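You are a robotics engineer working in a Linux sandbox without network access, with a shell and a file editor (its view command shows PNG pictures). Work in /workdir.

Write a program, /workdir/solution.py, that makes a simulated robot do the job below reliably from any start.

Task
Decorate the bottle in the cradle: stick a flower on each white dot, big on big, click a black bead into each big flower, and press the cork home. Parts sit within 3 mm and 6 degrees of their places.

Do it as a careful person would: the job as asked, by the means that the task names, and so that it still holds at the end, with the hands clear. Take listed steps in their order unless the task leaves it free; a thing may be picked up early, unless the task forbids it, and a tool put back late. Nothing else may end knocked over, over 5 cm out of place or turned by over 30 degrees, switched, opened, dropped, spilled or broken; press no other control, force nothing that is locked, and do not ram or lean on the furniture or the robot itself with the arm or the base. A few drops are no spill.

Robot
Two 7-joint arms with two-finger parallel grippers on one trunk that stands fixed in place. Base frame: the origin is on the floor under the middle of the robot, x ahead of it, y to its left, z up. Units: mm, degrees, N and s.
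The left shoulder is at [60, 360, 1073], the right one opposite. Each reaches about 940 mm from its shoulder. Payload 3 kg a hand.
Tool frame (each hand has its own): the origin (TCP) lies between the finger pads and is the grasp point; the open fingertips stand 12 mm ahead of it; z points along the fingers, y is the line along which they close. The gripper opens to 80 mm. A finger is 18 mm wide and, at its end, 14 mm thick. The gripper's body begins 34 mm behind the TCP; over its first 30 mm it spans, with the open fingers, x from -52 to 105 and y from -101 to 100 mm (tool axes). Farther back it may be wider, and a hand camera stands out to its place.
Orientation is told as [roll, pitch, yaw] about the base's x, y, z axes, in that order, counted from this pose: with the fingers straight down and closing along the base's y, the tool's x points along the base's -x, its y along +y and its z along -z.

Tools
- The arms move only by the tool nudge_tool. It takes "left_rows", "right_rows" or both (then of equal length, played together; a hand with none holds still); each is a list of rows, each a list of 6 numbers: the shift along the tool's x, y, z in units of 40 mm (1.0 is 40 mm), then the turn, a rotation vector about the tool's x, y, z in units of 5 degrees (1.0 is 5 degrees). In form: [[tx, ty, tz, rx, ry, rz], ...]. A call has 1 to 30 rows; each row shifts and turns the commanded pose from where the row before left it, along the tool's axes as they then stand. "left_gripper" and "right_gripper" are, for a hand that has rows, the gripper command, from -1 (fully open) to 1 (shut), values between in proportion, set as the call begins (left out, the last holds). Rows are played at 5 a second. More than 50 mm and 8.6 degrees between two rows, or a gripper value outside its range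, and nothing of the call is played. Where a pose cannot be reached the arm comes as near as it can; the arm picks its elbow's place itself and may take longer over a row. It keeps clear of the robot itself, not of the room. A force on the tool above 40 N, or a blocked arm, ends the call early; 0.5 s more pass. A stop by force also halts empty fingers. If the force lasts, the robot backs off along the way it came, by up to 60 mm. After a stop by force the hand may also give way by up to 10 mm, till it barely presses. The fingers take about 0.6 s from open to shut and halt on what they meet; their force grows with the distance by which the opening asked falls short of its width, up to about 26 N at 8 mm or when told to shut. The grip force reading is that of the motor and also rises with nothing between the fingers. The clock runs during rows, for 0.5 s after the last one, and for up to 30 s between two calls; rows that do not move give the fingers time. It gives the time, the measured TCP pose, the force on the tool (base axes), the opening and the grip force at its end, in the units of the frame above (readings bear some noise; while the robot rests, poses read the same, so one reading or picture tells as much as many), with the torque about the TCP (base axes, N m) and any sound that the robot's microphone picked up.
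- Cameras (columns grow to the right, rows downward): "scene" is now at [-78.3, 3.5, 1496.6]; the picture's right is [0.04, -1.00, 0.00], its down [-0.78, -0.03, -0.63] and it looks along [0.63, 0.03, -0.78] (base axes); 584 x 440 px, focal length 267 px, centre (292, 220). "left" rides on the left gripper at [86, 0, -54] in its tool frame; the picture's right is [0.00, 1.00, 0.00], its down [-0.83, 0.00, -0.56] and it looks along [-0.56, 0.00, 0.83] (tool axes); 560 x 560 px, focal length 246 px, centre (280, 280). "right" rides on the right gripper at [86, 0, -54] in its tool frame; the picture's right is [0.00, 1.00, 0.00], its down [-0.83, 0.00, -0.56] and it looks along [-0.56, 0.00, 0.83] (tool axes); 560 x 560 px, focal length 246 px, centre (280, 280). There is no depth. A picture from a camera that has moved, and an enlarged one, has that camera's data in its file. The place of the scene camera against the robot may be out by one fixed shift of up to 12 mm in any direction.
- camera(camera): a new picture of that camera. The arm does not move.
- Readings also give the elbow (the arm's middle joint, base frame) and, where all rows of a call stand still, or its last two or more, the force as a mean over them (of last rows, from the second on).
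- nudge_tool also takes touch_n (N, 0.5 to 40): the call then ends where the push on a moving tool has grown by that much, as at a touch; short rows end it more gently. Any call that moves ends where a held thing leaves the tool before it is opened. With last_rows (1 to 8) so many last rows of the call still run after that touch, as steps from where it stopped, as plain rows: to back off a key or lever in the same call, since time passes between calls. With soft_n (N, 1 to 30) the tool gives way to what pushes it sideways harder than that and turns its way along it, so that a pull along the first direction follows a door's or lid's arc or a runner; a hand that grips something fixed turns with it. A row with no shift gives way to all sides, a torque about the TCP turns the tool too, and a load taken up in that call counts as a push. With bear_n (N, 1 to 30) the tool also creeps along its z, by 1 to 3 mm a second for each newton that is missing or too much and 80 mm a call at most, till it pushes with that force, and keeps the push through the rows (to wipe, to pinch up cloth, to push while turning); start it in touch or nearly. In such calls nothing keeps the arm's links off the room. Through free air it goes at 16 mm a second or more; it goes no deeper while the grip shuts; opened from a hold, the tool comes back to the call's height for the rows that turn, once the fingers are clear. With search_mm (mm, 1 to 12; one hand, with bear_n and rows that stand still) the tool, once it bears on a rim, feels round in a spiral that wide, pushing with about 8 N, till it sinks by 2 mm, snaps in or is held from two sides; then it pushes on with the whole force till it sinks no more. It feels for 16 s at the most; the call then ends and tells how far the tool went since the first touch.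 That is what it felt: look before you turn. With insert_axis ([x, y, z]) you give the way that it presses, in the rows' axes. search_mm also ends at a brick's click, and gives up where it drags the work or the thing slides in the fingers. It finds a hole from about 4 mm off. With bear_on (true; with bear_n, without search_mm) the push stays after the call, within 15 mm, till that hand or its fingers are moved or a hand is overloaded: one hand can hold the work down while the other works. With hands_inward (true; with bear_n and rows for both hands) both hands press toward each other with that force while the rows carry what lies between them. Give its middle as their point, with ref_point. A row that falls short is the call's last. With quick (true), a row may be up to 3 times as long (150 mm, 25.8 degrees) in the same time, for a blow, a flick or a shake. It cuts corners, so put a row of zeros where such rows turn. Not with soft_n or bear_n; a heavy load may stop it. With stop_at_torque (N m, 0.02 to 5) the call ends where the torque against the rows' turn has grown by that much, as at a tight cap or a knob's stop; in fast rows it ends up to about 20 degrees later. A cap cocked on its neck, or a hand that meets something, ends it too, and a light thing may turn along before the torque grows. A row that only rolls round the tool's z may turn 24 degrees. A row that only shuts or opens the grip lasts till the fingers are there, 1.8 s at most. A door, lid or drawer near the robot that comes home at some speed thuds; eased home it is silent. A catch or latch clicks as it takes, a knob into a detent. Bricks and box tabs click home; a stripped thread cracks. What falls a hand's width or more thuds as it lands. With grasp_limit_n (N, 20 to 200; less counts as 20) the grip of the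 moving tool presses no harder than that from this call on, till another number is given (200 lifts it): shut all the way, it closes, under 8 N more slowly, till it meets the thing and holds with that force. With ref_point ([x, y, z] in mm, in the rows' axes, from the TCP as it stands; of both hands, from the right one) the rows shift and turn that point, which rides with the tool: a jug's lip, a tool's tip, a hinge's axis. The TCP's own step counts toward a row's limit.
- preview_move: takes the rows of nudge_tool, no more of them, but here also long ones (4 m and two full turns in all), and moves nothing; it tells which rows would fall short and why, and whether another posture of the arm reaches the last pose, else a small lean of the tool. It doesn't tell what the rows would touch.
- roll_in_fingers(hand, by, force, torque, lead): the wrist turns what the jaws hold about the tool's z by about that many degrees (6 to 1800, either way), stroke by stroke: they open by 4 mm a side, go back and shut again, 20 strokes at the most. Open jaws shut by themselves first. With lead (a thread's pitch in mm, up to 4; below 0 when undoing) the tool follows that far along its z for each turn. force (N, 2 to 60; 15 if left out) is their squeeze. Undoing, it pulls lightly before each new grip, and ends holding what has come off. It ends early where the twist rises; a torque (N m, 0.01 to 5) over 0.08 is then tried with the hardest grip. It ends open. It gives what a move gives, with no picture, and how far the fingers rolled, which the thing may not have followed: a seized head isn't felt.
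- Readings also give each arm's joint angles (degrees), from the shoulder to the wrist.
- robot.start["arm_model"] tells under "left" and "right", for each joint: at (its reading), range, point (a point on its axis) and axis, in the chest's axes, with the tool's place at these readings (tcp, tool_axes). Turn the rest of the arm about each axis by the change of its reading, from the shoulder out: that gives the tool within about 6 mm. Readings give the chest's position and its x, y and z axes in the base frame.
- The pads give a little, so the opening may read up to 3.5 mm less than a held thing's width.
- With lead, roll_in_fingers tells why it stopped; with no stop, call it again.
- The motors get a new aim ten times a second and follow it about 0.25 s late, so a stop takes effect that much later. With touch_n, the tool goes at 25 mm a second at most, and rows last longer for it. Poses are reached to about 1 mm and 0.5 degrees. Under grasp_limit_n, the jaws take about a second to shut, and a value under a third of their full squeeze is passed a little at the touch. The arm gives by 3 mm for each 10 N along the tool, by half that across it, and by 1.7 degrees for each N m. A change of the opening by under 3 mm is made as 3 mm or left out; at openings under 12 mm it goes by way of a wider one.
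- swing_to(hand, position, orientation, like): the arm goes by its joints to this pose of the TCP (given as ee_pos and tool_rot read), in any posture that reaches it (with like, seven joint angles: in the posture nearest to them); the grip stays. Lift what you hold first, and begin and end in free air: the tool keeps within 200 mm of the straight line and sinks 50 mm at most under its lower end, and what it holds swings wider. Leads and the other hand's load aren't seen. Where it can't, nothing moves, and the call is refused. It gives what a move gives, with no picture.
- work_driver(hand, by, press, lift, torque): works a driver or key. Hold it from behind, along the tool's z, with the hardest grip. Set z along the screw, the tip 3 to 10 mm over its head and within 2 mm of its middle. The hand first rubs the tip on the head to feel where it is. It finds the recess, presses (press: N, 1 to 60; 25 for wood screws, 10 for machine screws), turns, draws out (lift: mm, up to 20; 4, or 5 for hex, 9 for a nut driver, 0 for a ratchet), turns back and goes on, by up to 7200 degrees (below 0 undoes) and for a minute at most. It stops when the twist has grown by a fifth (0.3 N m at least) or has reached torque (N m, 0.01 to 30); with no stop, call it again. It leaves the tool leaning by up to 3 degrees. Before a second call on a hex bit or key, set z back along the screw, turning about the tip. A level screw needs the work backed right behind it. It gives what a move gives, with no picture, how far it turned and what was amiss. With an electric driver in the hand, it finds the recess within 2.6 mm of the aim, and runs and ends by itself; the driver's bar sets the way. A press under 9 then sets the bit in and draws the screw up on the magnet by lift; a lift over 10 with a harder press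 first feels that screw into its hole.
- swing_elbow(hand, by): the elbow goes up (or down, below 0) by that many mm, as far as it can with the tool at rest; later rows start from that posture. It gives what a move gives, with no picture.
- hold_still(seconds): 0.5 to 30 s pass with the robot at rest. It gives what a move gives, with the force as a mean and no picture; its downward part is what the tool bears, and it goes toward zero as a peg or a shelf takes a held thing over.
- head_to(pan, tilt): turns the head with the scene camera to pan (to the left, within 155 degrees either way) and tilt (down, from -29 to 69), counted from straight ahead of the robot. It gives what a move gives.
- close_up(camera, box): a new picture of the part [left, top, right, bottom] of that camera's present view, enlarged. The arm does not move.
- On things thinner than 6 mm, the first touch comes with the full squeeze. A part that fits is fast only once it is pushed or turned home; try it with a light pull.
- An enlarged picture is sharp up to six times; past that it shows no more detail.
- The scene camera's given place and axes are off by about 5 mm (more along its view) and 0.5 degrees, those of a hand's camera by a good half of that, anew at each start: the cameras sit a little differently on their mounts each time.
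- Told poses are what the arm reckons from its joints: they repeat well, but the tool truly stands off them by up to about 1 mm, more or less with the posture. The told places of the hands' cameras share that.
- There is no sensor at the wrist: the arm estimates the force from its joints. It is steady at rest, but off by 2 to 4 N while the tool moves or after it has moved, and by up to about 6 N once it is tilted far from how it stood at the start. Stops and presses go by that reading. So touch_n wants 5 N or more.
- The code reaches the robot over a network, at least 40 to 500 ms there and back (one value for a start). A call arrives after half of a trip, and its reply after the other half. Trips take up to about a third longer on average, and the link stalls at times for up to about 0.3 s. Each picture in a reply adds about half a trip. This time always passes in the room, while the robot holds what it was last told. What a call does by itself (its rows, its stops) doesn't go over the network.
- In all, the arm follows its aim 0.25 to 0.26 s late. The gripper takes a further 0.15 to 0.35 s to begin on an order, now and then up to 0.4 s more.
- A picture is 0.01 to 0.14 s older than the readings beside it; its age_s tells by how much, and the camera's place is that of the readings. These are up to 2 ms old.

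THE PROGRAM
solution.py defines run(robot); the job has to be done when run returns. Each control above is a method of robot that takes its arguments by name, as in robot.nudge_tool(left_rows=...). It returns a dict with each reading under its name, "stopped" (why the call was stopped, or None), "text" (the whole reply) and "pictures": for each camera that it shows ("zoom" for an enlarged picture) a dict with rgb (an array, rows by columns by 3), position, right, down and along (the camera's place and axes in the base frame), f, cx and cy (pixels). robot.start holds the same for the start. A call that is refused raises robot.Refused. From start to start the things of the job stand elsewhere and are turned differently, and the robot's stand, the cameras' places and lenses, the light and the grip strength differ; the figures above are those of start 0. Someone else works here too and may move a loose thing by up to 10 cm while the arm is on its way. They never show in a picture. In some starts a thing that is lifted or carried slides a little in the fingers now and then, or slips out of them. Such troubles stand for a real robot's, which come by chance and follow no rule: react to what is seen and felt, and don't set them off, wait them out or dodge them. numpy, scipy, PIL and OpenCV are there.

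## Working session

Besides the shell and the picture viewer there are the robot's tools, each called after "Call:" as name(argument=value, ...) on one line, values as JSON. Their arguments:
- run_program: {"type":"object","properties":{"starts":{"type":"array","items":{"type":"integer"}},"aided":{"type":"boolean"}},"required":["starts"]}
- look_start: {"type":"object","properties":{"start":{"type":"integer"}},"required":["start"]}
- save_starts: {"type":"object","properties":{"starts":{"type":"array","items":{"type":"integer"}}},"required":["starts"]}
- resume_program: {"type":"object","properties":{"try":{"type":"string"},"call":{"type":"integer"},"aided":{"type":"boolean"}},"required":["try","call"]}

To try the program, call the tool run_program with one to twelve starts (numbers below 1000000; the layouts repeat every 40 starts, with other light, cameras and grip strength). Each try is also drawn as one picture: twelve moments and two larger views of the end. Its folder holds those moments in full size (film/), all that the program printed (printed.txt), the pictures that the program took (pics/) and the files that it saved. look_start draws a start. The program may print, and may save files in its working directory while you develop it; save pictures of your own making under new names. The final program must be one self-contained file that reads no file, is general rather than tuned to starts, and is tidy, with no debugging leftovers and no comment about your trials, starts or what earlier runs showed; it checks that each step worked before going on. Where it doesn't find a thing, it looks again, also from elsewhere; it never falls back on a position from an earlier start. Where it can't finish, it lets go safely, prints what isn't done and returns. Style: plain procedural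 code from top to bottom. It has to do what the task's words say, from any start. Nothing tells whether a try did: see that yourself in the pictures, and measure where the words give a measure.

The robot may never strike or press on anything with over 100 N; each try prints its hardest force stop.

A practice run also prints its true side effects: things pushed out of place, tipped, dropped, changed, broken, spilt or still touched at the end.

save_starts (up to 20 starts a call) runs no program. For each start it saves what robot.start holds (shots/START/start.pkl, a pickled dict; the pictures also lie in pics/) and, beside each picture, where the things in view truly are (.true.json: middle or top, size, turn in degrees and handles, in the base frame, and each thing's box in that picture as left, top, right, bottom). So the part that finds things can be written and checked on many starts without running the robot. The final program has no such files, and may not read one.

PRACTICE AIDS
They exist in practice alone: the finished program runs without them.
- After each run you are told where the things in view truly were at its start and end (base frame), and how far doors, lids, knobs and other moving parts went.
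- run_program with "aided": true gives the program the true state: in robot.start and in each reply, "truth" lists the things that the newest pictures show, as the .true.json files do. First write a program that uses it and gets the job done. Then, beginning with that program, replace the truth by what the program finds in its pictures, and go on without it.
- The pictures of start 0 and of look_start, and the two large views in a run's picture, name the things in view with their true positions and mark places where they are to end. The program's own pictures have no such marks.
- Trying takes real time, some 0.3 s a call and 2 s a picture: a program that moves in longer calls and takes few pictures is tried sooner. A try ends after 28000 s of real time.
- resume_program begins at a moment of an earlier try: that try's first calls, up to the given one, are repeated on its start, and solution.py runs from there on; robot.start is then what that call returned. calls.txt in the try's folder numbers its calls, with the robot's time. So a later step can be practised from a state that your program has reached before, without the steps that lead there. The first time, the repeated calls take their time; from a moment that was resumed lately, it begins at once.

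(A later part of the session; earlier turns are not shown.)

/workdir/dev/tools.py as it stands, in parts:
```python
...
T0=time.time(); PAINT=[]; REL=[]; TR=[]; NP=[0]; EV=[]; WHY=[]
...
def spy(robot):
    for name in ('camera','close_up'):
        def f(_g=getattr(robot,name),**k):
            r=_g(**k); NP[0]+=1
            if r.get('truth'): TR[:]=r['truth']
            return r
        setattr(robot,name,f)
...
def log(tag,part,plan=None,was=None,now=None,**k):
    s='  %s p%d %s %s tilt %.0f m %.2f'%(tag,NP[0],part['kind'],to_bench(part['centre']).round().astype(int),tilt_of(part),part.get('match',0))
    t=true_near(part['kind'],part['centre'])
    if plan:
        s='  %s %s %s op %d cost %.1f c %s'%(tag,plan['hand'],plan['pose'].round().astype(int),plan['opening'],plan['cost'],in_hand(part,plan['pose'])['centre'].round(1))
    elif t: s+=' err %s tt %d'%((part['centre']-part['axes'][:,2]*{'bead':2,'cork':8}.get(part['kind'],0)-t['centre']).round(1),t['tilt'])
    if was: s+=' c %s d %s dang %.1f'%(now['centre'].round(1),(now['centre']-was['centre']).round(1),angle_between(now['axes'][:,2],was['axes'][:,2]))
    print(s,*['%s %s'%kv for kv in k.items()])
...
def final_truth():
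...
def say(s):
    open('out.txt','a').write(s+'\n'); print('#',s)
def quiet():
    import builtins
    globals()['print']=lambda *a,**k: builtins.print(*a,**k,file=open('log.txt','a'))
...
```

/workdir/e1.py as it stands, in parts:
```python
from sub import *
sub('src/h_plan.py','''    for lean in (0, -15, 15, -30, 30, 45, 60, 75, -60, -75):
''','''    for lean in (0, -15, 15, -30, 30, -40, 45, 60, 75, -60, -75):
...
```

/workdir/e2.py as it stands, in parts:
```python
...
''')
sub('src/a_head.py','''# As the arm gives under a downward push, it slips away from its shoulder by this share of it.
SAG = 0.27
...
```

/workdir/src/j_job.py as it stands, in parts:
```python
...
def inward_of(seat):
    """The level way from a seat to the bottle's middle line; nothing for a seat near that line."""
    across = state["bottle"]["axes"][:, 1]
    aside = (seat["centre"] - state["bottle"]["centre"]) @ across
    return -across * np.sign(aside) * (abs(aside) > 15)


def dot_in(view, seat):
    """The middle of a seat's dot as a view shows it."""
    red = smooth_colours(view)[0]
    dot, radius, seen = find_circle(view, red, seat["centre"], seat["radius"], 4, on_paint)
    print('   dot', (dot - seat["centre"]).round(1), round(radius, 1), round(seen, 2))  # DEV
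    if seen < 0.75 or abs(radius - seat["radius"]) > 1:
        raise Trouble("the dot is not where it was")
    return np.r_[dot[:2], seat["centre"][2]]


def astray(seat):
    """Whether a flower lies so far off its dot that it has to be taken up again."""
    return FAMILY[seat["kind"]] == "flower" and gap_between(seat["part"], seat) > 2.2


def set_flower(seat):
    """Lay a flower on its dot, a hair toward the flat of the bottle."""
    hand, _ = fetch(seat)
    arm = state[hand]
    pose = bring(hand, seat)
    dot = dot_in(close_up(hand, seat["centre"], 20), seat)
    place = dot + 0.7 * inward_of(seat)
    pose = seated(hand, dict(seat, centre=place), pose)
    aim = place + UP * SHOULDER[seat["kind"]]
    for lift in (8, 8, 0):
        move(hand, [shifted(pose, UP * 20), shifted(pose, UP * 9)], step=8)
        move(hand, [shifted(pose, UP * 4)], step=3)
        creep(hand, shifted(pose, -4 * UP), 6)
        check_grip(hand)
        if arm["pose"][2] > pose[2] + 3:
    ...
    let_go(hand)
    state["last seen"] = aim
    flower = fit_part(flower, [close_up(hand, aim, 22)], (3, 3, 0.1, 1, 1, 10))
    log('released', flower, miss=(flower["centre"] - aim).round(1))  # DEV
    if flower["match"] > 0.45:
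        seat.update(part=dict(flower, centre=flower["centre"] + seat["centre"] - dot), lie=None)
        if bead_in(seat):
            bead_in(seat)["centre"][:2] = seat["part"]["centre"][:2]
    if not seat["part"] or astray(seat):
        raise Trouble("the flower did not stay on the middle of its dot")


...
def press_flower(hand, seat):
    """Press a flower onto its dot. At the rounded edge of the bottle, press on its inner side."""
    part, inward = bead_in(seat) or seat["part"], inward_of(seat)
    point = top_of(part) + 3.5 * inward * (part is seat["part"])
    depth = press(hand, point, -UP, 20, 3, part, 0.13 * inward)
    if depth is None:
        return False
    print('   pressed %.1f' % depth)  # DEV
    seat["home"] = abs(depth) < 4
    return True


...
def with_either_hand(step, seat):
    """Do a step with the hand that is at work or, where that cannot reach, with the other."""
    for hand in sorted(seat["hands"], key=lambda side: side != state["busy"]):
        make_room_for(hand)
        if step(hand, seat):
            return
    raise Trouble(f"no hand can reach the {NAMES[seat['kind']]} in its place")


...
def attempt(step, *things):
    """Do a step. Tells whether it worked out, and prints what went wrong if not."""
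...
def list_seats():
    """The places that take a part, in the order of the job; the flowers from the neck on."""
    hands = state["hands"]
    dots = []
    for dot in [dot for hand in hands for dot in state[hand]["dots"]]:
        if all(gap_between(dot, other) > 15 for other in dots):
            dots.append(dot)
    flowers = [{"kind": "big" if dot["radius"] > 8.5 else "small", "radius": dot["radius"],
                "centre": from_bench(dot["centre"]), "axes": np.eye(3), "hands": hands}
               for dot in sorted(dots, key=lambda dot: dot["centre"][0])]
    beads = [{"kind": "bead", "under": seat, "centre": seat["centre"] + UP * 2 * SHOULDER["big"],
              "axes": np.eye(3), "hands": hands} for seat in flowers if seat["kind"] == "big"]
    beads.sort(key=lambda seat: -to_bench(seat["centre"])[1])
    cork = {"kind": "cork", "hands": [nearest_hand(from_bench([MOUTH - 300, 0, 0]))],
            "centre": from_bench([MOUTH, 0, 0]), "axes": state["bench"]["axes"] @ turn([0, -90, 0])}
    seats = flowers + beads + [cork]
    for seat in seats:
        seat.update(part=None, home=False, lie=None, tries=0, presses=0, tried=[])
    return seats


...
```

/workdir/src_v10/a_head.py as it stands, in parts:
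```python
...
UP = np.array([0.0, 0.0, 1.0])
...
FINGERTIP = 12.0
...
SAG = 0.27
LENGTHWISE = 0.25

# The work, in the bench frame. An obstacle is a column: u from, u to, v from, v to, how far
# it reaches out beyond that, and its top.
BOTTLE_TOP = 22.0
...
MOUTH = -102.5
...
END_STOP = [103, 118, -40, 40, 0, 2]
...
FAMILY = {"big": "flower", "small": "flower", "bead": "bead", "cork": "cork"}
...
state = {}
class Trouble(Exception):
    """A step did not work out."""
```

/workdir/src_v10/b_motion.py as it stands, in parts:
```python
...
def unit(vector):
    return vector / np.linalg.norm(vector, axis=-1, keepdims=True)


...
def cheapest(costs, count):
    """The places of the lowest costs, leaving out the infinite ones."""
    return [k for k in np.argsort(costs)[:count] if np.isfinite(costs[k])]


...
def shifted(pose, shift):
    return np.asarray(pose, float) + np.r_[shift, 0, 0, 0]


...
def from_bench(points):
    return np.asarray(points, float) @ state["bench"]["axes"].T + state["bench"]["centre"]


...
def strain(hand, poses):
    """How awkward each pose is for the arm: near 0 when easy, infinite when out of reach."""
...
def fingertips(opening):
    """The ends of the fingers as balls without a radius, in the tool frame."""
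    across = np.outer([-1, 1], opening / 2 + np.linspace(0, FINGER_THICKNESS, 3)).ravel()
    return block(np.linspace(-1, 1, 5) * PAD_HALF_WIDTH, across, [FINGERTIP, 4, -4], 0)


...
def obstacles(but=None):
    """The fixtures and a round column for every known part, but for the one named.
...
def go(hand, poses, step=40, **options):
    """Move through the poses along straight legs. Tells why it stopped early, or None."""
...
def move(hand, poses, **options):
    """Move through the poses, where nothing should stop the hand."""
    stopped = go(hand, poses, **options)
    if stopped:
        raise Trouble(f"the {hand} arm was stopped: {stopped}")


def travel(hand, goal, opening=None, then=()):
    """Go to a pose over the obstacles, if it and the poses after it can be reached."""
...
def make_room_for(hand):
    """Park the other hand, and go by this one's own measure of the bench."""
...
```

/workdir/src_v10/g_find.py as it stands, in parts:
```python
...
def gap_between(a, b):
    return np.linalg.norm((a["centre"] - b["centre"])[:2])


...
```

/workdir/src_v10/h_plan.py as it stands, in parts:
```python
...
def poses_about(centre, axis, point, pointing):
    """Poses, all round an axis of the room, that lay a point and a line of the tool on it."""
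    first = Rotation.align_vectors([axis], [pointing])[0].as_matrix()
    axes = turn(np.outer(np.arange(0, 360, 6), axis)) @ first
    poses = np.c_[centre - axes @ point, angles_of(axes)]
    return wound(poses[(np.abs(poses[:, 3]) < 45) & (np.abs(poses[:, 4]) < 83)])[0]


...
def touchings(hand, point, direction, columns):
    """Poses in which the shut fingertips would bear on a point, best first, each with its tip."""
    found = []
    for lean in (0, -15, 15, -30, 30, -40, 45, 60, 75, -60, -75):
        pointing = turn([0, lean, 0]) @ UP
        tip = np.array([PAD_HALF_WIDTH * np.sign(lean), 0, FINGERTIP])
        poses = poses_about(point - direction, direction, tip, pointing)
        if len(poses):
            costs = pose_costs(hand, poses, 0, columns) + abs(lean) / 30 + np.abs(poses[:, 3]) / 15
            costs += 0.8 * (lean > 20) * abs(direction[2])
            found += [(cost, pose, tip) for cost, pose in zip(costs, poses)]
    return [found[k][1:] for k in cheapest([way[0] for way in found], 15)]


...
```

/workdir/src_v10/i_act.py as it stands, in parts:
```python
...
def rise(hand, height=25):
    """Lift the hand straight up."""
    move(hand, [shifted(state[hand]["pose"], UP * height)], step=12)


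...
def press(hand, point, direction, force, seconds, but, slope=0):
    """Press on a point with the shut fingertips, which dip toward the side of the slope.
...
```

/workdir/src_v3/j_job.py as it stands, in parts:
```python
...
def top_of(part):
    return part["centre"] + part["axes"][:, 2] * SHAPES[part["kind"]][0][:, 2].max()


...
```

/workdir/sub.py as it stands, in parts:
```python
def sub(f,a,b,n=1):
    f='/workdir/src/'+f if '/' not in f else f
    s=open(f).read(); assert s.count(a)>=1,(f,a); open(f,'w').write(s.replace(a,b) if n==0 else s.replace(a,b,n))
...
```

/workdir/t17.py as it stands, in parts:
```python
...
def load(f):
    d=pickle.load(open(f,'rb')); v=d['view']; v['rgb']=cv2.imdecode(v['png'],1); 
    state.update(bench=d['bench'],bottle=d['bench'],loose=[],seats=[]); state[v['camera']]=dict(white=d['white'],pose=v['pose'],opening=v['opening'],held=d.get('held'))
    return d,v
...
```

```bash
cd /workdir; cat t35.py; ls -d runs/05[123]_* | tr '\n' ' '
```

```text
import pickle,glob,sys,re,numpy as np
from scipy.spatial.transform import Rotation as R
D=np.array([(-14.3,-21.6),(-0.3,23.3),(31.8,-7.5),(46.6,27.3),(66.6,-25.7),(79.1,8.4)])
for d in sys.argv[1:]:
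    print(d)
    L=open(d+'/log.txt').read().split('\n'); what={}; cur=''
    for l in L:
        if l.startswith('SEAT'): cur=l[5:32].split(' t ')[0]
        if 'press pose' in l: cur+=' P'
        m=re.match(r'  check p(\d+)',l)
        if m: what[int(m.group(1))]=cur
    last={}
    for f in sorted(glob.glob(d+'/d_*_check.pkl')):
        T=pickle.load(open(f,'rb'))['truth']; n=int(f.split('d_')[-1][:3])
        b=[t for t in T if 'painted' in t['name']][0]; A=R.from_rotvec([0,0,b['yaw']-90],degrees=True).as_matrix()
        s=''
        for t in T:
            if 'resin' in t['name']:
                p=(np.array(t['centre'])-b['centre'])@A; k=np.linalg.norm(D-p[:2],axis=1).argmin(); o=np.r_[p[:2]-D[k],p[2]]
                if np.linalg.norm(o[:2])<8:
                    if k not in last or np.linalg.norm(o-last[k])>0.35: s+=' #%d %s t%s y%s'%(k,o.round(1),t['tilt'],t['yaw'])
                    last[k]=o
        if s or 'cork' in what.get(n,''): print('  ',n,what.get(n),s)
runs/051_start19 runs/051_start20 runs/051_start23 runs/051_start25 runs/051_start26 runs/051_start40 runs/052_start27 runs/052_start28 runs/052_start29 runs/052_start30 runs/052_start32 runs/052_start33 runs/052_start34 runs/052_start35 runs/052_start36 runs/052_start37 runs/052_start38 runs/053_start104 runs/053_start111 runs/053_start118 runs/053_start119 runs/053_start34 runs/053_start92 runs/053_start93 runs/053_start96 
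```

```bash
cd /workdir; cat > t36.py <<'E'
import pickle,glob,sys,re,numpy as np
from scipy.spatial.transform import Rotation as R
D=np.array([(-14.3,-21.6),(-0.3,23.3),(31.8,-7.5),(46.6,27.3),(66.6,-25.7),(79.1,8.4)])
rows=[]
for d in sys.argv[1:]:
    first={};last={}
    for f in sorted(glob.glob(d+'/d_*_check.pkl')):
        T=pickle.load(open(f,'rb'))['truth']
        b=[t for t in T if 'painted' in t['name']][0]; A=R.from_rotvec([0,0,b['yaw']-90],degrees=True).as_matrix()
        for t in T:
            if 'resin' in t['name']:
                p=(np.array(t['centre'])-b['centre'])@A; k=np.linalg.norm(D-p[:2],axis=1).argmin(); o=np.r_[p[:2]-D[k],p[2]]
                if np.linalg.norm(o[:2])<8: first.setdefault(k,o); last[k]=np.r_[o,t['tilt']]
    if len(last)==6:
        rows.append([last[k] for k in range(6)])
        print(d[5:].ljust(13),' | '.join('%4.1f>%4.1f z%.1f'%(first[k][1],last[k][1],last[k][2]) for k in (0,1,3,4)))
rows=np.array(rows); print(rows.mean(0).round(2)); print(rows.std(0).round(2))
E
python3 t36.py runs/05[123]_*
```

```text
051_start19   -0.3> 0.1 z26.0 | -0.7>-0.7 z26.0 | -1.8>-1.0 z26.0 | -1.2>-0.7 z26.0
051_start20   -0.3>-1.0 z26.0 | -2.1>-2.1 z26.0 | -1.1>-1.8 z26.0 |  1.0>-0.5 z26.0
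051_start23    0.6> 0.6 z26.0 | -0.3>-0.3 z26.0 | -0.3>-0.3 z26.0 |  0.7> 0.7 z26.0
051_start25   -0.3>-0.3 z26.0 | -2.1>-2.1 z27.0 | -2.6>-1.8 z26.0 |  0.2>-0.5 z26.0
051_start26    0.4> 0.4 z26.0 | -1.4>-2.1 z26.0 | -1.1>-1.1 z26.0 |  1.7>-1.9 z26.0
051_start40   -0.3>-0.3 z27.0 |  0.7>-0.7 z26.0 | -0.4>-0.4 z26.0 |  0.2> 0.2 z26.0
052_start27    0.6> 1.6 z27.0 | -2.3>-1.3 z26.0 | -0.3>-0.3 z26.0 |  0.7> 0.7 z26.0
052_start28    0.4> 0.4 z26.0 | -0.7>-0.7 z26.0 |  0.3>-0.4 z26.0 |  1.0>-0.5 z26.0
052_start29    0.4> 0.4 z26.0 | -0.7> 0.7 z26.0 | -0.4> 0.3 z26.0 |  1.7> 0.2 z26.0
052_start30    0.4> 0.4 z26.0 |  0.7> 0.7 z27.0 | -1.1>-1.1 z26.0 |  0.2> 0.2 z26.0
052_start32    0.4>-0.3 z26.0 |  0.0>-0.7 z27.0 | -1.8>-1.8 z27.0 |  1.0>-0.5 z26.0
052_start33   -0.4>-0.4 z27.0 |  0.7> 0.7 z26.0 | -0.3> 0.7 z26.0 |  0.7> 0.7 z26.0
052_start34   -0.3> 0.4 z26.0 | -3.5>-2.1 z26.0 | -0.4>-1.1 z26.0 | -0.5>-0.5 z26.0
052_start35    0.6> 0.6 z26.0 |  0.7> 0.7 z26.0 | -1.3>-1.3 z26.0 |  0.7>-0.3 z26.0
052_start36    0.6> 0.8 z26.0 |  0.7>-2.3 z27.0 | -0.3>-0.1 z26.0 | -0.3>-0.5 z26.0
052_start37   -0.3>-0.1 z26.0 | -0.7>-1.4 z26.0 | -1.8>-1.9 z26.0 |  1.0>-0.2 z26.0
052_start38    0.4> 0.4 z26.0 | -0.7> 0.0 z26.0 | -1.1>-1.8 z26.0 |  1.0> 1.0 z26.0
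053_start104  -0.4>-1.4 z26.0 | -1.3>-1.3 z27.0 | -1.3>-0.3 z26.0 |  0.7> 0.7 z26.0
053_start111   0.6> 0.6 z26.0 | -0.3>-1.3 z26.0 | -2.3>-0.3 z26.0 | -0.3> 0.7 z26.0
053_start118   0.4> 0.4 z26.0 | -0.7> 0.0 z26.0 | -0.4>-0.4 z26.0 |  0.2> 1.0 z26.0
053_start119   0.6> 0.6 z26.0 | -1.3>-0.3 z26.0 | -0.3> 0.7 z26.0 |  0.7> 0.7 z26.0
053_start34   -0.3>-0.3 z26.0 | -2.1>-2.1 z26.0 |  0.3>-1.1 z26.0 |  0.2>-0.5 z26.0
053_start92    0.4>-1.0 z27.0 | -0.7>-1.4 z27.0 |  0.3> 0.3 z26.0 |  1.0> 0.2 z26.0
053_start93    0.4> 1.1 z26.0 | -0.7> 0.0 z26.0 |  1.7> 1.0 z26.0 | -0.5>-1.2 z26.0
053_start96   -0.4>-0.1 z26.0 | -0.3> 0.7 z26.0 | -0.3>-0.1 z26.0 |  0.7>-0.5 z26.0
[[-0.36  0.14 26.16  0.  ]
 [-0.07 -0.76 26.24  0.  ]
 [-0.13 -0.4  26.08  0.  ]
 [ 0.08 -0.64 26.04  0.  ]
 [ 0.05 -0.03 26.    0.  ]
 [-0.5  -0.46 26.08  0.  ]]
[[0.65 0.67 0.37 0.  ]
 [0.71 1.02 0.43 0.  ]
 [0.64 0.63 0.27 0.  ]
 [0.61 0.85 0.2  0.  ]
 [0.64 0.7  0.   0.  ]
 [0.44 0.43 0.27 0.  ]]
```

```bash
cd /workdir; cat > t37.py <<'E'
import sys,re,numpy as np
from scipy.spatial.transform import Rotation as R
for d in sys.argv[1:]:
    L=open(d+'/log.txt').read().split('\n'); cur=''; out=[]
    for l in L:
        if l.startswith('SEAT'): cur=l
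        if 'press pose' in l and cur.startswith('SEAT small') and ('27.' in cur or '26.' in cur or '25.' in cur or '28.' in cur):
            p=np.array(re.findall(r'-?[\d.]+',l),float); t=np.degrees(np.arccos(R.from_euler('xyz',p[3:],degrees=True).as_matrix()[2,2]))
            out.append('%s%d'%('F' if '-2' in cur else 'B',t))
    T=[l for l in open(d+'/out.txt') if l.startswith('TILT')]
    print(d[5:].ljust(13),' '.join(out), T[0].count('HELD') if T else '-')
E
python3 t37.py runs/05[123]_* runs/04[5679]_* runs/050_* 2>&1 | head -70; python3 - <<'E'
import json,glob,numpy as np
r=[]
for n in range(40):
    for f in glob.glob('/workdir/shots/%d/pics/*true.json'%n):
        T=json.load(open(f)); T=T if isinstance(T,list) else T.get('things',T)
        b=[t for t in T if 'painted' in t['name']]
        if b:
            c=np.array(b[0]['centre']); r.append((round(min(np.linalg.norm(c-[60,s*360,1073]) for s in(1,-1))),n,c[:2].round().tolist())); break
print(sorted(r)[-12:], len(r))
E
```

```text
Traceback (most recent call last):
  File "/workdir/t37.py", line 8, in <module>
    p=np.array(re.findall(r'-?[\d.]+',l),float); t=np.degrees(np.arccos(R.from_euler('xyz',p[3:],degrees=True).as_matrix()[2,2]))
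                                                                        ~~~~~~~~~~~~^^^^^^^^^^^^^^^^^^^^^^^^^^
  File "scipy/spatial/transform/_rotation.pyx", line 1428, in scipy.spatial.transform._rotation.Rotation.from_euler
  File "scipy/spatial/transform/_rotation.pyx", line 541, in scipy.spatial.transform._rotation._format_angles
ValueError: Expected `angles` to be at most 2-dimensional with width equal to number of axes specified, got (9,) for shape
[(704, 7, [600.0, 7.0]), (704, 36, [600.0, 7.0]), (716, 24, [700.0, 207.0]), (729, 4, [631.0, 5.0]), (729, 28, [631.0, 6.0]), (745, 3, [666.0, -30.0]), (745, 12, [666.0, -30.0]), (783, 27, [700.0, 7.0]), (783, 35, [700.0, 7.0]), (810, 16, [750.0, -43.0]), (836, 39, [800.0, -93.0]), (892, 31, [850.0, 57.0])] 39
```

```bash
cd /workdir; sed -i "s/re.findall(r'-?\[\\\\d.\]+',l),float)/re.findall(r'-?[\\\\d.]+',l)[:6],float)/" t37.py; python3 t37.py runs/05[123]_* runs/04[679]_*start{16,39,31,27,35} 2>&1 | head -50
```

```text
051_start19   B8 F8 F8 6
051_start20   B8 F8 6
051_start23   B7 F7 F7 6
051_start25   B8 F8 F8 6
051_start26   B8 F8 F8 F8 6
051_start40   B8 F8 6
052_start27   B7 F7 F8 F7 6
052_start28   B8 F8 F8 F8 6
052_start29   B7 F7 F7 6
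052_start30   B7 B7 F8 6
052_start32   B8 F8 F8 F8 6
052_start33   B7 F7 6
052_start34   B7 F8 B8 6
052_start35   B7 F7 6
052_start36   B7 F7 6
052_start37   B8 F8 6
052_start38   B8 F8 6
053_start104  B7 F7 6
053_start111  B52 F22 F23 F23 F8 B37 B37 B52 F8 F8 -
053_start118  B8 F8 6
053_start119  B7 F7 -
053_start34   B8 B8 F8 6
053_start92   B8 F8 6
053_start93   B8 F8 6
053_start96   B7 F7 6
Traceback (most recent call last):
  File "/workdir/t37.py", line 10, in <module>
    T=[l for l in open(d+'/out.txt') if l.startswith('TILT')]
                  ~~~~^^^^^^^^^^^^^^
FileNotFoundError: [Errno 2] No such file or directory: 'runs/046_start16/out.txt'
```

```bash
cd /workdir; PYTHONPATH=/workdir python3 - <<'E'
from sub import sub
sub('src/h_plan.py','''            costs += 0.8 * (lean > 20) * abs(direction[2])
            found += [(cost, pose, tip) for cost, pose in zip(costs, poses)]
''','''            costs += (2 * (lean != 0) + 0.8 * (lean > 20)) * abs(direction[2])
            found += [(costs[k], poses[k], tip) for k in cheapest(costs, 8)]
''')
sub('src/h_plan.py','''cheapest([way[0] for way in found], 15)]''','''cheapest([way[0] for way in found], 20)]''')
sub('src/j_job.py','''def dot_in(view, seat):''','''def presses_flat(hand, seat):
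    """Whether a hand reaches far enough to press on a seat with the flat of its fingertips."""
    poses = poses_about(seat["centre"] + 12 * UP, unit(-UP - DIP * inward_of(seat)), FINGERTIP * UP, UP)
    return np.isfinite(strain(hand, poses)).any()


def dot_in(view, seat):''')
sub('src/j_job.py','''    return FAMILY[seat["kind"]] == "flower" and gap_between(seat["part"], seat) > 2.2
''','''    limit = 2.7 if seat["far"] else 2.2
    return FAMILY[seat["kind"]] == "flower" and gap_between(seat["part"], seat) > limit


def overhangs(seat):
    """Whether a flower lies too far out on the rounded edge to stick under a leaning finger."""
    return seat["far"] and (seat["part"]["centre"] - seat["centre"]) @ inward_of(seat) < 1.4
''')
sub('src/j_job.py','''    """Lay a flower on its dot, a hair toward the flat of the bottle."""''','''    """Lay a flower on its dot, a little toward the flat of the bottle."""''')
sub('src/j_job.py','''    place = dot + 0.7 * inward_of(seat)''','''    place = dot + (2.1 if seat["far"] else 0.7) * inward_of(seat)''')
sub('src/j_job.py','''    depth = press(hand, point, -UP, 20, 3, part, 0.13 * inward)
''','''    force, slope = (16, 0) if seat["far"] else (20, DIP * inward)
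    depth = press(hand, point, -UP, force, 3, part, slope)
''')
sub('src/j_job.py','''    """Do a step with the hand that is at work or, where that cannot reach, with the other."""
    for hand in sorted(seat["hands"], key=lambda side: side != state["busy"]):''','''    """Do a step with the hand that reaches well and is at work or, failing that, with the other."""
    for hand in sorted(seat["hands"], key=lambda side: (side not in seat["flat"], side != state["busy"])):''')
sub('src/j_job.py','''        seat.update(part=None, home=False, lie=None, tries=0, presses=0, tried=[])
''','''        flat = [hand for hand in seat["hands"] if presses_flat(hand, seat)]
        far = seat["kind"] == "small" and inward_of(seat).any() and not flat
        seat.update(part=None, home=False, lie=None, tries=0, presses=0, tried=[], flat=flat, far=far)
    say('far %s flat %s' % ([int(s['far']) for s in seats], [''.join(h[0] for h in s['flat']) for s in seats]))  # DEV
''')
sub('src/j_job.py','''    if not seat["part"] or astray(seat):
        seat["presses"] = 0''','''    if not seat["part"] or astray(seat) or overhangs(seat):
        seat["presses"] = 0''')
sub('src/a_head.py','''LENGTHWISE = 0.25
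''','''LENGTHWISE = 0.25
# The slope of the fingertips as they press a flower near the rounded edge of the bottle.
DIP = 0.13
''')
E
cat > dev/ex29.py <<'E'
def jolt():
    along=state['bench']['axes'][:,0]
    d=(state['bottle']['centre']-HOME[0])@along
    hand,way,point=('right',-along,from_bench([END_STOP[1]+2,0,-8])) if d>-3 else ('left',along,from_bench([MOUTH-2,0,6]))
    make_room_for(hand)
    for pose,_ in touchings(hand,point,way,obstacles()):
        back=shifted(pose,-24*way)
        if travel(hand,shifted(back,15*UP),0,[back,shifted(pose,8*way)]):
            move(hand,[back],step=8); go(hand,[shifted(pose,10*way)],step=40); go(hand,[back],step=10); rise(hand,50); return hand
    raise Trouble('no jolt')
HOME=[]
real_run=run
def run(robot):
    spy(robot); quiet()
    real_run(robot)
    say('HOME %s tries %s real %d'%(''.join(str(int(s['home'])) for s in state['seats']),[s['tries'] for s in state['seats']],time.time()-T0))
    final_truth()
    S=state['seats'][:6]; HOME.append(state['bottle']['centre'].copy())
    say('LIE '+' '.join(str(s['lie'].round(1)) for s in S))
    l0=[s['lie'].copy() for s in S]
    attempt(jolt); attempt(check_work)
    say('JOLT %.0f '%((state['bottle']['centre']-HOME[0])@state['bench']['axes'][:,0])+' '.join(str((s['lie']-l).round(1)) for s,l in zip(S,l0)))
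E
./mk.sh ex29
```

```text
(no output)
```

Call:
run_program(starts=[31,71,111,151], aided=true)

```text
start 31: the program ran to its end; ended at 1343 s after 907 calls; force stops 0; side effects: none; picture: runs/059_start31/film.png
truly, at the start (base frame, mm): big resin flower middle [749.0, -48.0, 773.0], turned 169.0 degrees; big resin flower middle [837.0, -316.0, 764.0], turned -56.0 degrees; big resin flower middle [695.0, -259.0, 771.0], turned 81.0 degrees; small resin flower middle [848.0, -88.0, 774.0], turned 148.0 degrees; small resin flower middle [706.0, 115.0, 773.0], turned -33.0 degrees; small resin flower middle [685.0, 41.0, 764.0], turned 177.0 degrees; centre bead middle [686.0, 188.0, 766.0], turned 73.0 degrees; centre bead middle [767.0, 44.0, 775.0], turned 123.0 degrees; centre bead middle [793.0, 337.0, 766.0], turned 85.0 degrees; bottle cork middle [854.0, 276.0, 785.0], turned -180.0 degrees; stem-painted bottle middle [850.0, 57.0, 791.0], turned 0.0 degrees; flower project board middle [820.0, 30.0, 776.0], turned -90.0 degrees
truly, at the end (base frame, mm): big resin flower middle [828.0, 72.0, 817.0], turned 174.0 degrees; big resin flower middle [843.0, 26.0, 817.0], turned 12.0 degrees; big resin flower middle [872.0, 58.0, 817.0], turned -36.0 degrees; small resin flower middle [875.0, 9.0, 817.0], turned 77.0 degrees; small resin flower middle [858.0, -21.0, 817.0], turned -30.0 degrees; small resin flower middle [826.0, -9.0, 817.0], turned 167.0 degrees; centre bead middle [843.0, 26.0, 825.0], turned -163.0 degrees; centre bead middle [872.0, 58.0, 825.0], turned 140.0 degrees; centre bead middle [828.0, 72.0, 825.0], turned 156.0 degrees; bottle cork middle [850.0, 161.0, 791.0], turned 180.0 degrees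; stem-painted bottle middle [850.0, 57.0, 791.0], turned 0.0 degrees; flower project board middle [820.0, 30.0, 776.0], turned -90.0 degrees; money plant middle [1061.0, -156.0, 842.0], turned -90.0 degrees; plant jar middle [1046.0, -143.0, 804.0], turned -90.0 degrees; test card middle [1020.0, 260.0, 760.0], turned -85.0 degrees; banding wheel plate middle [1170.0, 60.0, 809.0], turned to -0.0 degrees (shut 0.0, open 180.0)
truly, parts that move: banding wheel plate turns from 0 (shut) to 180 (open) degrees: -0 at the start, -0 to -0 on the way, -0 at the end; fan vanes turns from 0 (shut) to 180 (open) degrees: 0 at the start, 0 to 0 on the way, 0 at the end; fan speed dial turns from 0 (shut) to 120 (open) degrees: 0 at the start, 0 to 0 on the way, 0 at the end

start 71: the program ran to its end; ended at 1644 s after 1004 calls; force stops 0; side effects: none; picture: runs/059_start71/film.png
truly, at the start (base frame, mm): big resin flower middle [749.0, -48.0, 773.0], turned 169.0 degrees; big resin flower middle [837.0, -316.0, 764.0], turned -56.0 degrees; big resin flower middle [695.0, -259.0, 771.0], turned 81.0 degrees; small resin flower middle [848.0, -88.0, 774.0], turned 148.0 degrees; small resin flower middle [706.0, 115.0, 773.0], turned -33.0 degrees; small resin flower middle [685.0, 41.0, 764.0], turned 177.0 degrees; centre bead middle [686.0, 188.0, 766.0], turned 73.0 degrees; centre bead middle [767.0, 44.0, 775.0], turned 123.0 degrees; centre bead middle [793.0, 337.0, 766.0], turned 85.0 degrees; bottle cork middle [854.0, 276.0, 785.0], turned -180.0 degrees; stem-painted bottle middle [850.0, 57.0, 791.0], turned 0.0 degrees; flower project board middle [820.0, 30.0, 776.0], turned -90.0 degrees
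truly, at the end (base frame, mm): big resin flower middle [828.0, 73.0, 817.0], turned -172.0 degrees; big resin flower middle [842.0, 26.0, 817.0], turned 12.0 degrees; big resin flower middle [874.0, 58.0, 817.0], turned 72.0 degrees; small resin flower middle [875.0, 12.0, 817.0], turned 142.0 degrees; small resin flower middle [858.0, -21.0, 817.0], turned -31.0 degrees; small resin flower middle [826.0, -9.0, 817.0], turned 174.0 degrees; centre bead middle [842.0, 26.0, 825.0], turned -173.0 degrees; centre bead middle [874.0, 58.0, 825.0], turned 135.0 degrees; centre bead middle [828.0, 73.0, 825.0], turned 153.0 degrees; bottle cork middle [850.0, 162.0, 791.0], turned 180.0 degrees; stem-painted bottle middle [850.0, 58.0, 791.0], turned 0.0 degrees; flower project board middle [821.0, 31.0, 776.0], turned -90.0 degrees; money plant middle [1061.0, -156.0, 842.0], turned -90.0 degrees; plant jar middle [1046.0, -143.0, 804.0], turned -90.0 degrees; test card middle [1020.0, 260.0, 760.0], turned -85.0 degrees; banding wheel plate middle [1170.0, 60.0, 809.0], turned to -0.0 degrees (shut 0.0, open 180.0)
truly, parts that move: banding wheel plate turns from 0 (shut) to 180 (open) degrees: -0 at the start, -0 to -0 on the way, -0 at the end; fan vanes turns from 0 (shut) to 180 (open) degrees: 0 at the start, 0 to 0 on the way, 0 at the end; fan speed dial turns from 0 (shut) to 120 (open) degrees: 0 at the start, 0 to 0 on the way, 0 at the end

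start 111: the program ran to its end; ended at 1944 s after 1078 calls; force stops 0; side effects: none; picture: runs/059_start111/film.png
truly, at the start (base frame, mm): big resin flower middle [749.0, -48.0, 773.0], turned 169.0 degrees; big resin flower middle [837.0, -316.0, 764.0], turned -56.0 degrees; big resin flower middle [695.0, -259.0, 771.0], turned 81.0 degrees; small resin flower middle [848.0, -88.0, 774.0], turned 148.0 degrees; small resin flower middle [706.0, 115.0, 773.0], turned -33.0 degrees; small resin flower middle [685.0, 41.0, 764.0], turned 177.0 degrees; centre bead middle [686.0, 188.0, 766.0], turned 73.0 degrees; centre bead middle [767.0, 44.0, 775.0], turned 123.0 degrees; centre bead middle [793.0, 337.0, 766.0], turned 85.0 degrees; bottle cork middle [854.0, 276.0, 785.0], turned -180.0 degrees; stem-painted bottle middle [850.0, 57.0, 791.0], turned 0.0 degrees; flower project board middle [820.0, 30.0, 776.0], turned -90.0 degrees
truly, at the end (base frame, mm): big resin flower middle [828.0, 68.0, 817.0], turned 174.0 degrees; big resin flower middle [842.0, 22.0, 817.0], turned 11.0 degrees; big resin flower middle [872.0, 54.0, 817.0], turned -6.0 degrees; small resin flower middle [874.0, 7.0, 817.0], turned 85.0 degrees; small resin flower middle [856.0, -25.0, 817.0], turned -29.0 degrees; small resin flower middle [826.0, -13.0, 817.0], turned 168.0 degrees; centre bead middle [842.0, 22.0, 825.0], turned -177.0 degrees; centre bead middle [872.0, 54.0, 825.0], turned -153.0 degrees; centre bead middle [828.0, 68.0, 825.0], turned -175.0 degrees; bottle cork middle [849.0, 158.0, 791.0], turned -180.0 degrees; stem-painted bottle middle [849.0, 53.0, 791.0], turned 0.0 degrees; flower project board middle [818.0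, 27.0, 776.0], turned -90.0 degrees; money plant middle [1061.0, -156.0, 842.0], turned -90.0 degrees; plant jar middle [1046.0, -143.0, 804.0], turned -90.0 degrees; test card middle [1020.0, 260.0, 760.0], turned -85.0 degrees; banding wheel plate middle [1170.0, 60.0, 809.0], turned to -0.0 degrees (shut 0.0, open 180.0)
truly, parts that move: banding wheel plate turns from 0 (shut) to 180 (open) degrees: -0 at the start, -0 to -0 on the way, -0 at the end; fan vanes turns from 0 (shut) to 180 (open) degrees: 0 at the start, 0 to 0 on the way, 0 at the end; fan speed dial turns from 0 (shut) to 120 (open) degrees: 0 at the start, 0 to 0 on the way, 0 at the end

start 151: the program crashed; ended at 3976 s after 2909 calls; force stops 0; side effects: none; picture: runs/059_start151/film.png
truly, at the start (base frame, mm): big resin flower middle [749.0, -48.0, 773.0], turned 169.0 degrees; big resin flower middle [837.0, -316.0, 764.0], turned -56.0 degrees; big resin flower middle [695.0, -259.0, 771.0], turned 81.0 degrees; small resin flower middle [848.0, -88.0, 774.0], turned 148.0 degrees; small resin flower middle [706.0, 115.0, 773.0], turned -33.0 degrees; small resin flower middle [685.0, 41.0, 764.0], turned 177.0 degrees; centre bead middle [686.0, 188.0, 766.0], turned 73.0 degrees; centre bead middle [767.0, 44.0, 775.0], turned 123.0 degrees; centre bead middle [793.0, 337.0, 766.0], turned 85.0 degrees; bottle cork middle [854.0, 276.0, 785.0], turned -180.0 degrees
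truly, at the end (base frame, mm): big resin flower middle [829.0, 71.0, 817.0], turned 173.0 degrees; big resin flower middle [842.0, 25.0, 817.0], turned 17.0 degrees; big resin flower middle [873.0, 57.0, 817.0], turned -37.0 degrees; small resin flower middle [955.0, -11.0, 764.0], turned -97.0 degrees; small resin flower middle [826.0, -10.0, 817.0], turned -119.0 degrees; small resin flower middle [875.0, 9.0, 817.0], turned 149.0 degrees; centre bead middle [842.0, 25.0, 825.0], turned -170.0 degrees; centre bead middle [873.0, 57.0, 825.0], turned 124.0 degrees; centre bead middle [829.0, 71.0, 825.0], turned -175.0 degrees; bottle cork middle [851.0, 160.0, 791.0], turned 179.0 degrees
truly, parts that move: banding wheel plate turns from 0 (shut) to 180 (open) degrees: -0 at the start, -0 to -0 on the way, -0 at the end; fan vanes turns from 0 (shut) to 180 (open) degrees: 0 at the start, 0 to 0 on the way, 0 at the end; fan speed dial turns from 0 (shut) to 120 (open) degrees: 0 at the start, 0 to 0 on the way, 0 at the end
Traceback (most recent call last):
  File "solution.py", line 2171, in run
    say('LIE '+' '.join(str(s['lie'].round(1)) for s in S))
               ~~~~~~~~^^^^^^^^^^^^^^^^^^^^^^^^^^^^^^^^^^^
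  File "solution.py", line 2171, in <genexpr>
    say('LIE '+' '.join(str(s['lie'].round(1)) for s in S))
                            ^^^^^^^^^^^^^^
AttributeError: 'NoneType' object has no attribute 'round'
```

```bash
cd /workdir; for d in runs/059_*; do echo $d; grep -v "^  \|^Trace\|^Refused\|^swing\|felt\|^closer" $d/out.txt | sed 's/ z26 t0//g; s/ z34 t0//g' | cut -c1-200 | uniq -c; done
```

```text
runs/059_start111
      1 far [0, 0, 0, 1, 1, 0, 0, 0, 0, 0] flat ['', '', '', '', '', '', '', '', '', '']
      1 ! fill: the flower did not get down to its dot
      1 ! fill: the flower does not lie flat on its dot
      1 ! fill: the flower did not stay on the middle of its dot
      1 off small [ 0.9 -2.6] by [ 0.1 -0.1] home 1 after small
      1 off small [1.5 2.8] by False home 0 after own
      1 ! fill: the flower did not get down to its dot
      1 off small [2.2 2.2] by [ 0.6 -0.6] home 0 after small
      1 off small [2.1 2.2] by [-0.1 -0. ] home 0 after small
      1 off small [2.  2.2] by [-0.  0.] home 0 after small
      1 off small [ 0.6 -2.7] by [-0.  -0.1] home 1 after small
      1 ! fill: the stem of the bead did not find the hole
      1 HOME 1111111111 tries [1, 1, 1, 7, 2, 3, 3, 2, 2, 1] real 1780
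      1 FINAL bi 0.9, bi 0.9, bi 0.8, sm 2.4, sm 1.8, sm 2.8, be 0.9, be 0.8, be 0.9, cork [-105.    0.    0.] t90 y180
      1 LIE [-0.3  0.5] [-0.2 -0.2] [-0.1  0.4] [ 0.4 -2.3] [0.6 2. ] [ 0.6 -1.5]
      1 JOLT -5 [ 0. -0.] [ 0.1 -0. ] [0.  0.1] [-0. -0.] [-0.   0.1] [ 0.1 -0.1]
runs/059_start151
      1 far [0, 0, 0, 1, 1, 0, 0, 0, 0, 0] flat ['', '', '', '', '', '', '', '', '', '']
      1 off big [-1.3 -1.9] by False home 0 after own
      1 ! fill: the flower did not stay on the middle of its dot
      1 off small [ 0.4 -2.7] by False home 0 after own
      1 ! fill: the flower did not get down to its dot
      1 ! fill: the flower did not stay on the middle of its dot
      1 ! fill: the flower did not get down to its dot
      1 off small [-0.6 -3.2] by [-0.7 -1.8] home 1 after own
      1 ! fill: the flower did not stay on the middle of its dot
      1 off small [3.2 3. ] by False home 0 after own
     12 ! fill: no loose small flower was found
      1 off small [0.6 2.7] by [0.2 0.3] home 1 after bead
      1 HOME 1111101111 tries [1, 1, 1, 8, 6, 12, 2, 2, 2, 1] real 3237
      1 FINAL bi 0.5, bi 0.7, bi 1.1, sm 81.0 z-27 t0, sm 2.9, sm 1.5, be 0.7, be 1.1, be 0.5, cork [-104.    -0.8    0. ] t90 y180
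runs/059_start31
      1 far [0, 0, 0, 1, 1, 0, 0, 0, 0, 0] flat ['', '', '', '', '', '', '', '', '', '']
      2 ! fill: the flower did not get down to its dot
      1 slid small [-0.7 -2.3] by [-1.4 -0. ] home 1 after cork
      1 off small [-0.8 -2.8] by [-0.1 -0.5] home 1 after own
      1 HOME 1111111111 tries [1, 1, 1, 8, 2, 2, 2, 2, 2, 1] real 1288
      1 FINAL bi 0.8, bi 0.9, bi 1.5, sm 2.3, sm 1.2, sm 1.7, be 0.9, be 1.5, be 0.8, cork [-104.    0.    0.] t90 y180
      1 LIE [-0.1 -0.4] [-0.2 -0.5] [-0.4  0.5] [ 1.2 -1.6] [0.3 2.1] [-0.1  0.7]
      1 slid small [ 2.2 -1.5] by [1. 0.] home 1 after own
      1 JOLT -4 [-0.1 -0.1] [-0.1 -0. ] [-0.1 -0.1] [1. 0.] [ 0.  -0.2] [-0.1 -0. ]
runs/059_start71
      1 far [0, 0, 0, 1, 1, 0, 0, 0, 0, 0] flat ['', '', '', '', '', '', '', '', '', '']
      1 slid small [ 1.1 -2.2] by [ 1.1 -0.5] home 1 after own
      1 slid small [0.6 1.8] by [ 0.7 -0.2] home 1 after small
      1 off small [ 1.9 -2. ] by [0.5 0.1] home 1 after bead
      1 off small [ 0.5 -2.7] by [-0.4 -0.9] home 1 after own
      1 off small [ 0.9 -2.8] by [ 0.  -0.8] home 1 after own
      1 slid small [ 0.1 -2.6] by [-0.8 -0.3] home 1 after cork
      1 HOME 1111111111 tries [1, 1, 1, 12, 3, 2, 2, 2, 2, 1] real 1562
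      1 FINAL bi 2.2, bi 0.9, bi 0.4, sm 3.4, sm 1.2, sm 1.8, be 0.9, be 0.4, be 2.2, cork [-105.    0.    0.] t90 y180
      1 LIE [-0.8 -0.7] [0.8 0.2] [0.5 0.2] [ 0.  -2.6] [0.4 2. ] [0.2 0.2]
      1 JOLT -5 [-0.2 -0.1] [-0.2  0.1] [-0.1 -0.1] [0.  0.1] [ 0.3 -0.2] [-0.   0.1]
```

```bash
cd /workdir; cat > t38.py <<'E'
import sys,re,numpy as np
for d in sys.argv[1:]:
    print(d)
    L=open(d+'/log.txt').read().split('\n'); cur=''; s=''; last={}
    for l in L+['SEAT']:
        if l.startswith('SEAT'):
            if s: print('  ',cur[5:34].split(' t ')[0].replace('  ',' '),s)
            cur=l; s=''
        edge=cur.startswith('SEAT small') and re.search(r'2[5678]\.',cur[10:24])
        if edge:
            if l.startswith('  plan') and 'op' in l: s+=' '+l.split()[1][0]+str(re.findall(r'-?\d+',l)[3:6]).replace("'",'').replace(' ','')
            if 'contact' in l: s+=' c'+l[l.index('miss')+5:].replace('  ',' ')
            if 'released' in l: s+=' rel'+l[l.index('miss')+5:].replace('  ',' ')
            if 'press pose' in l: s+=' P'+str([round(float(x)) for x in re.findall(r'-?[\d.]+',l)[3:6]])
            if 'pressed' in l: s+=' d'+l.split()[1]
            if l.startswith('# !'): s+=' !'+l[-22:]
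        m=re.match(r'   seat p\d+ small \[ *(\d+) +(-?\d+).*off \[ *(-?[\d.]+) +(-?[\d.]+)',l)
        if m and abs(int(m.group(2)))>15:
            k='BF'[int(m.group(2))<0]; o=np.array([float(m.group(3)),float(m.group(4))])
            if k not in last or np.linalg.norm(o-last[k])>0.45: s+=' %s=%s'%(k,o)
            last[k]=o
E
python3 t38.py runs/059_* | cut -c1-230
```

```text
runs/059_start111
   small [47. 26. 22.] try 0  r[0,45,-122] c[ 0.5 -0.2 -0. ] rel[ 0.3 -0.3 -0. ] B=[ 0.6 -1.9]
   small [48. 26. 22.] try 1  P[0, 40, 204] d-0.2 B=[ 0.9 -2.4]
   small [ 68. -27. 22.] try 0   l[0,50,-165] c[ 0.4 -0.3 -0. ] rel[-0. -0.4 -0. ] F=[0.4 2.1]
   small [ 67. -26. 22.] try 1   P[0, 30, -204] d-0.2
   small [48. 26. 22.] try 2  l[0,45,-195] !ot get down to its dot
   small [47. 27. 22.] try 3  l[0,35,-158] c[ 0.3 -0. -0. ] rel[-0.1 -0.4 -0. ] B=[ 0.5 -2. ]
   small [47. 27. 22.] try 4  P[0, 40, -204] d0.3 B=[ 0.5 -2.6]
   small [47. 26. 22.] try 5  l[0,50,-169] c[-0.5 -0. -0. ] rel[-0.4 0.2 -0. ] B=[ 0.2 -2.4]
   small [46. 27. 22.] try 6  P[0, 40, -204] d-0.1
runs/059_start151
   small [48. 27. 22.] try 0  r[0,50,-122] c[ 0.9 1. -0. ] c[ 0.3 0.3 -0. ] rel[-0.8 0.2 -0. ] ! the middle of its dot B=[ 0.4 -2.7]
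   small [48. 27. 22.] try 1  l[0,45,-200] !ot get down to its dot
   small [47. 26. 22.] try 2  l[0,35,-199] c[-0.3 -1.3 0. ] c[-0.3 -0.1 0. ] rel[-0.3 -0.1 0. ] ! the middle of its dot
   small [47. 26. 22.] try 3  l[0,45,-166] !ot get down to its dot
   small [47. 26. 22.] try 4  l[0,35,-220] c[ 0.8 0.2 -0. ] rel[ 0.7 0.2 -0. ] B=[ 0.2 -1.5]
   small [47. 26. 22.] try 5  P[0, 40, -204] d-0.2 B=[-0.6 -3.2]
   small [47. 26. 22.] try 6  r[0,40,194] c[ 0.5 1. -0. ] c[ 0.1 0.1 -0. ] rel[ 0.4 0.3 -0. ] B=[-0.2 -1.7]
   small [48. 26. 22.] try 7  P[0, 40, 204] d-0.1 B=[ 0.3 -2.2]
   small [ 68. -27. 22.] try 0   l[0,30,-123] c[ 0.3 0.1 -0. ] rel[-0.1 2.1 -0. ] ! the middle of its dot F=[3.2 3. ]
   small [ 67. -28. 22.] try 1   r[0,25,222] c[-0.2 -0.3 -0. ] rel[-0.1 -0.3 -0. ] F=[0.4 2.5]
   small [ 68. -27. 22.] try 2   P[0, 30, 204] d-0.4
   small [ 66. -27. 22.] try 3   r[0,-30,31] c[-0.9 -0.4 -0. ] rel[ 0.2 0.2 -0.1] F=[0.3 1. ]
   small [ 68. -28. 22.] try 4   r[0,50,209] c[ 0.4 0.3 -0. ] rel[ 0.1 0.2 -0. ] F=[0.1 2.5]
   small [ 67. -28. 22.] try 5   P[0, 30, 204] d-0.5
   cork [-103.  1.  0.] try   F=[-0.3  2.6]
runs/059_start31
   small [47. 27. 22.] try 0  r[0,45,-122] !ot get down to its dot
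   small [47. 27. 22.] try 1  l[0,45,-180] !ot get down to its dot
   small [46. 26. 22.] try 2  l[0,35,-207] c[ 0.5 0.5 -0. ] rel[ 0.6 0.4 -0. ] B=[-0.1 -1.3]
   small [46. 27. 22.] try 3  l[0,45,-196] c[ 0.3 0.4 -0. ] rel[ 0.3 -0.1 -0. ] B=[ 0.4 -1.8]
   small [46. 27. 22.] try 4  P[0, 40, -204] d0.4
   small [ 66. -26. 22.] try 0   l[0,40,-164] c[-0.2 0.2 -0. ] rel[-0.1 0.3 -0. ] F=[0.2 1.9]
   small [ 66. -27. 22.] try 1   P[0, 30, -204] d-0.3
   cork [-103.  -1.  -0.] try   B=[-0.7 -2.3]
   small [47. 27. 22.] try 5  P[0, 40, -204] d-0.2 B=[-0.8 -2.8]
   small [47. 27. 22.] try 6  r[0,40,190] c[ 0.5 0. -0. ] rel[ 0.6 -0.1 -0. ] B=[ 0.7 -1.7]
   small [47. 27. 22.] try 7  P[0, 40, 204] d0.5 B=[ 1.2 -1.6] B=[ 2.2 -1.5]
runs/059_start71
   small [48. 27. 22.] try 0  r[0,50,-122] c[ 0.3 0.2 -0. ] rel[-0.  0.5 -0. ] B=[-0.1 -1.7]
   small [48. 27. 22.] try 1  P[0, 40, 204] d0.2 B=[ 1.1 -2.2]
   small [48. 27. 22.] try 2  P[0, 40, 204] d-0.2 B=[ 1.5 -1.9]
   small [ 67. -26. 22.] try 0   l[0,40,-165] c[-0. -0.4 0. ] rel[-0.3 -0. -0. ] F=[0.3 1.9]
   small [ 67. -26. 22.] try 1   P[0, 30, -204] d0.1
   small [79. 8. 22.] try 0  F=[-0.2  2.1]
   small [80. 8. 22.] try 1  F=[0.6 1.8]
   small [ 67. -26. 22.] try 2   P[0, 30, 204] d-0.6
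   bead [ 0. 23. 31.] try 0  B=[ 1.9 -2. ]
   small [47. 27. 22.] try 3  l[0,45,-177] c[-0.7 -0.3 0. ] rel[ 1.1 -0.1 -0. ] B=[ 0.3 -1.1]
   small [47. 27. 22.] try 4  l[0,45,-180] c[ 0.3 -0.6 -0. ] rel[ 0.3 -0.6 -0. ] B=[ 0.9 -1.8]
   small [48. 28. 22.] try 5  P[0, 40, -204] d0.4 B=[ 0.5 -2.7]
   small [47. 27. 22.] try 6  l[0,35,-221] c[-0. -0.5 -0. ] rel[ 0.2 -0.2 -0. ] B=[ 0.9 -2. ]
   small [47. 27. 22.] try 7  P[0, 40, -204] d0.1 B=[ 0.9 -2.8]
   small [47. 27. 22.] try 8  r[0,45,187] c[ 0.8 0. -0. ] rel[-0.4 0.7 -0. ] B=[ 1.3 -1.4]
   small [46. 26. 22.] try 9  l[0,45,-185] c[ 0.2 -0.8 0. ] rel[ 0.6 -0.5 -0. ] B=[ 0.8 -2. ]
   small [46. 26. 22.] try 10  P[0, 40, -204] d0.6
   cork [-104.  -2.  0.] try   B=[ 0.1 -2.6]
   small [47. 27. 22.] try 11  P[0, 40, -204] d0.0
```

```bash
cd /workdir; PYTHONPATH=/workdir python3 - <<'E'
from sub import sub
sub('src/j_job.py','limit = 2.7 if seat["far"] else 2.2','limit = 2.9 if seat["far"] else 2.2')
sub('src/j_job.py','@ inward_of(seat) < 1.4','@ inward_of(seat) < 1.1')
sub('src/j_job.py','(2.1 if seat["far"] else 0.7)','(1.9 if seat["far"] else 0.7)')
sub('src/j_job.py','''    point = top_of(part) + 3.5 * inward * (part is seat["part"])
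    force, slope = (16, 0) if seat["far"] else (20, DIP * inward)
''','''    inset, force, slope = (4, 15, 0) if seat["far"] else (3.5, 20, DIP * inward)
    point = top_of(part) + inset * inward * (part is seat["part"])
''')
a=open('dev/ex23.py').read(); b=open('dev/ex29.py').read()
s=a[:a.index('real_run=run')]+b
s=s.replace("    S=state['seats'][:6];","    if not all(x['part'] for x in state['seats']): return\n    if state['bottle']['centre'][0]<780: attempt(tilt_test); return\n    S=state['seats'][:6];")
open('dev/ex30.py','w').write(s)
E
./mk.sh ex30; cp -r src src_v11
```

```text
(no output)
```

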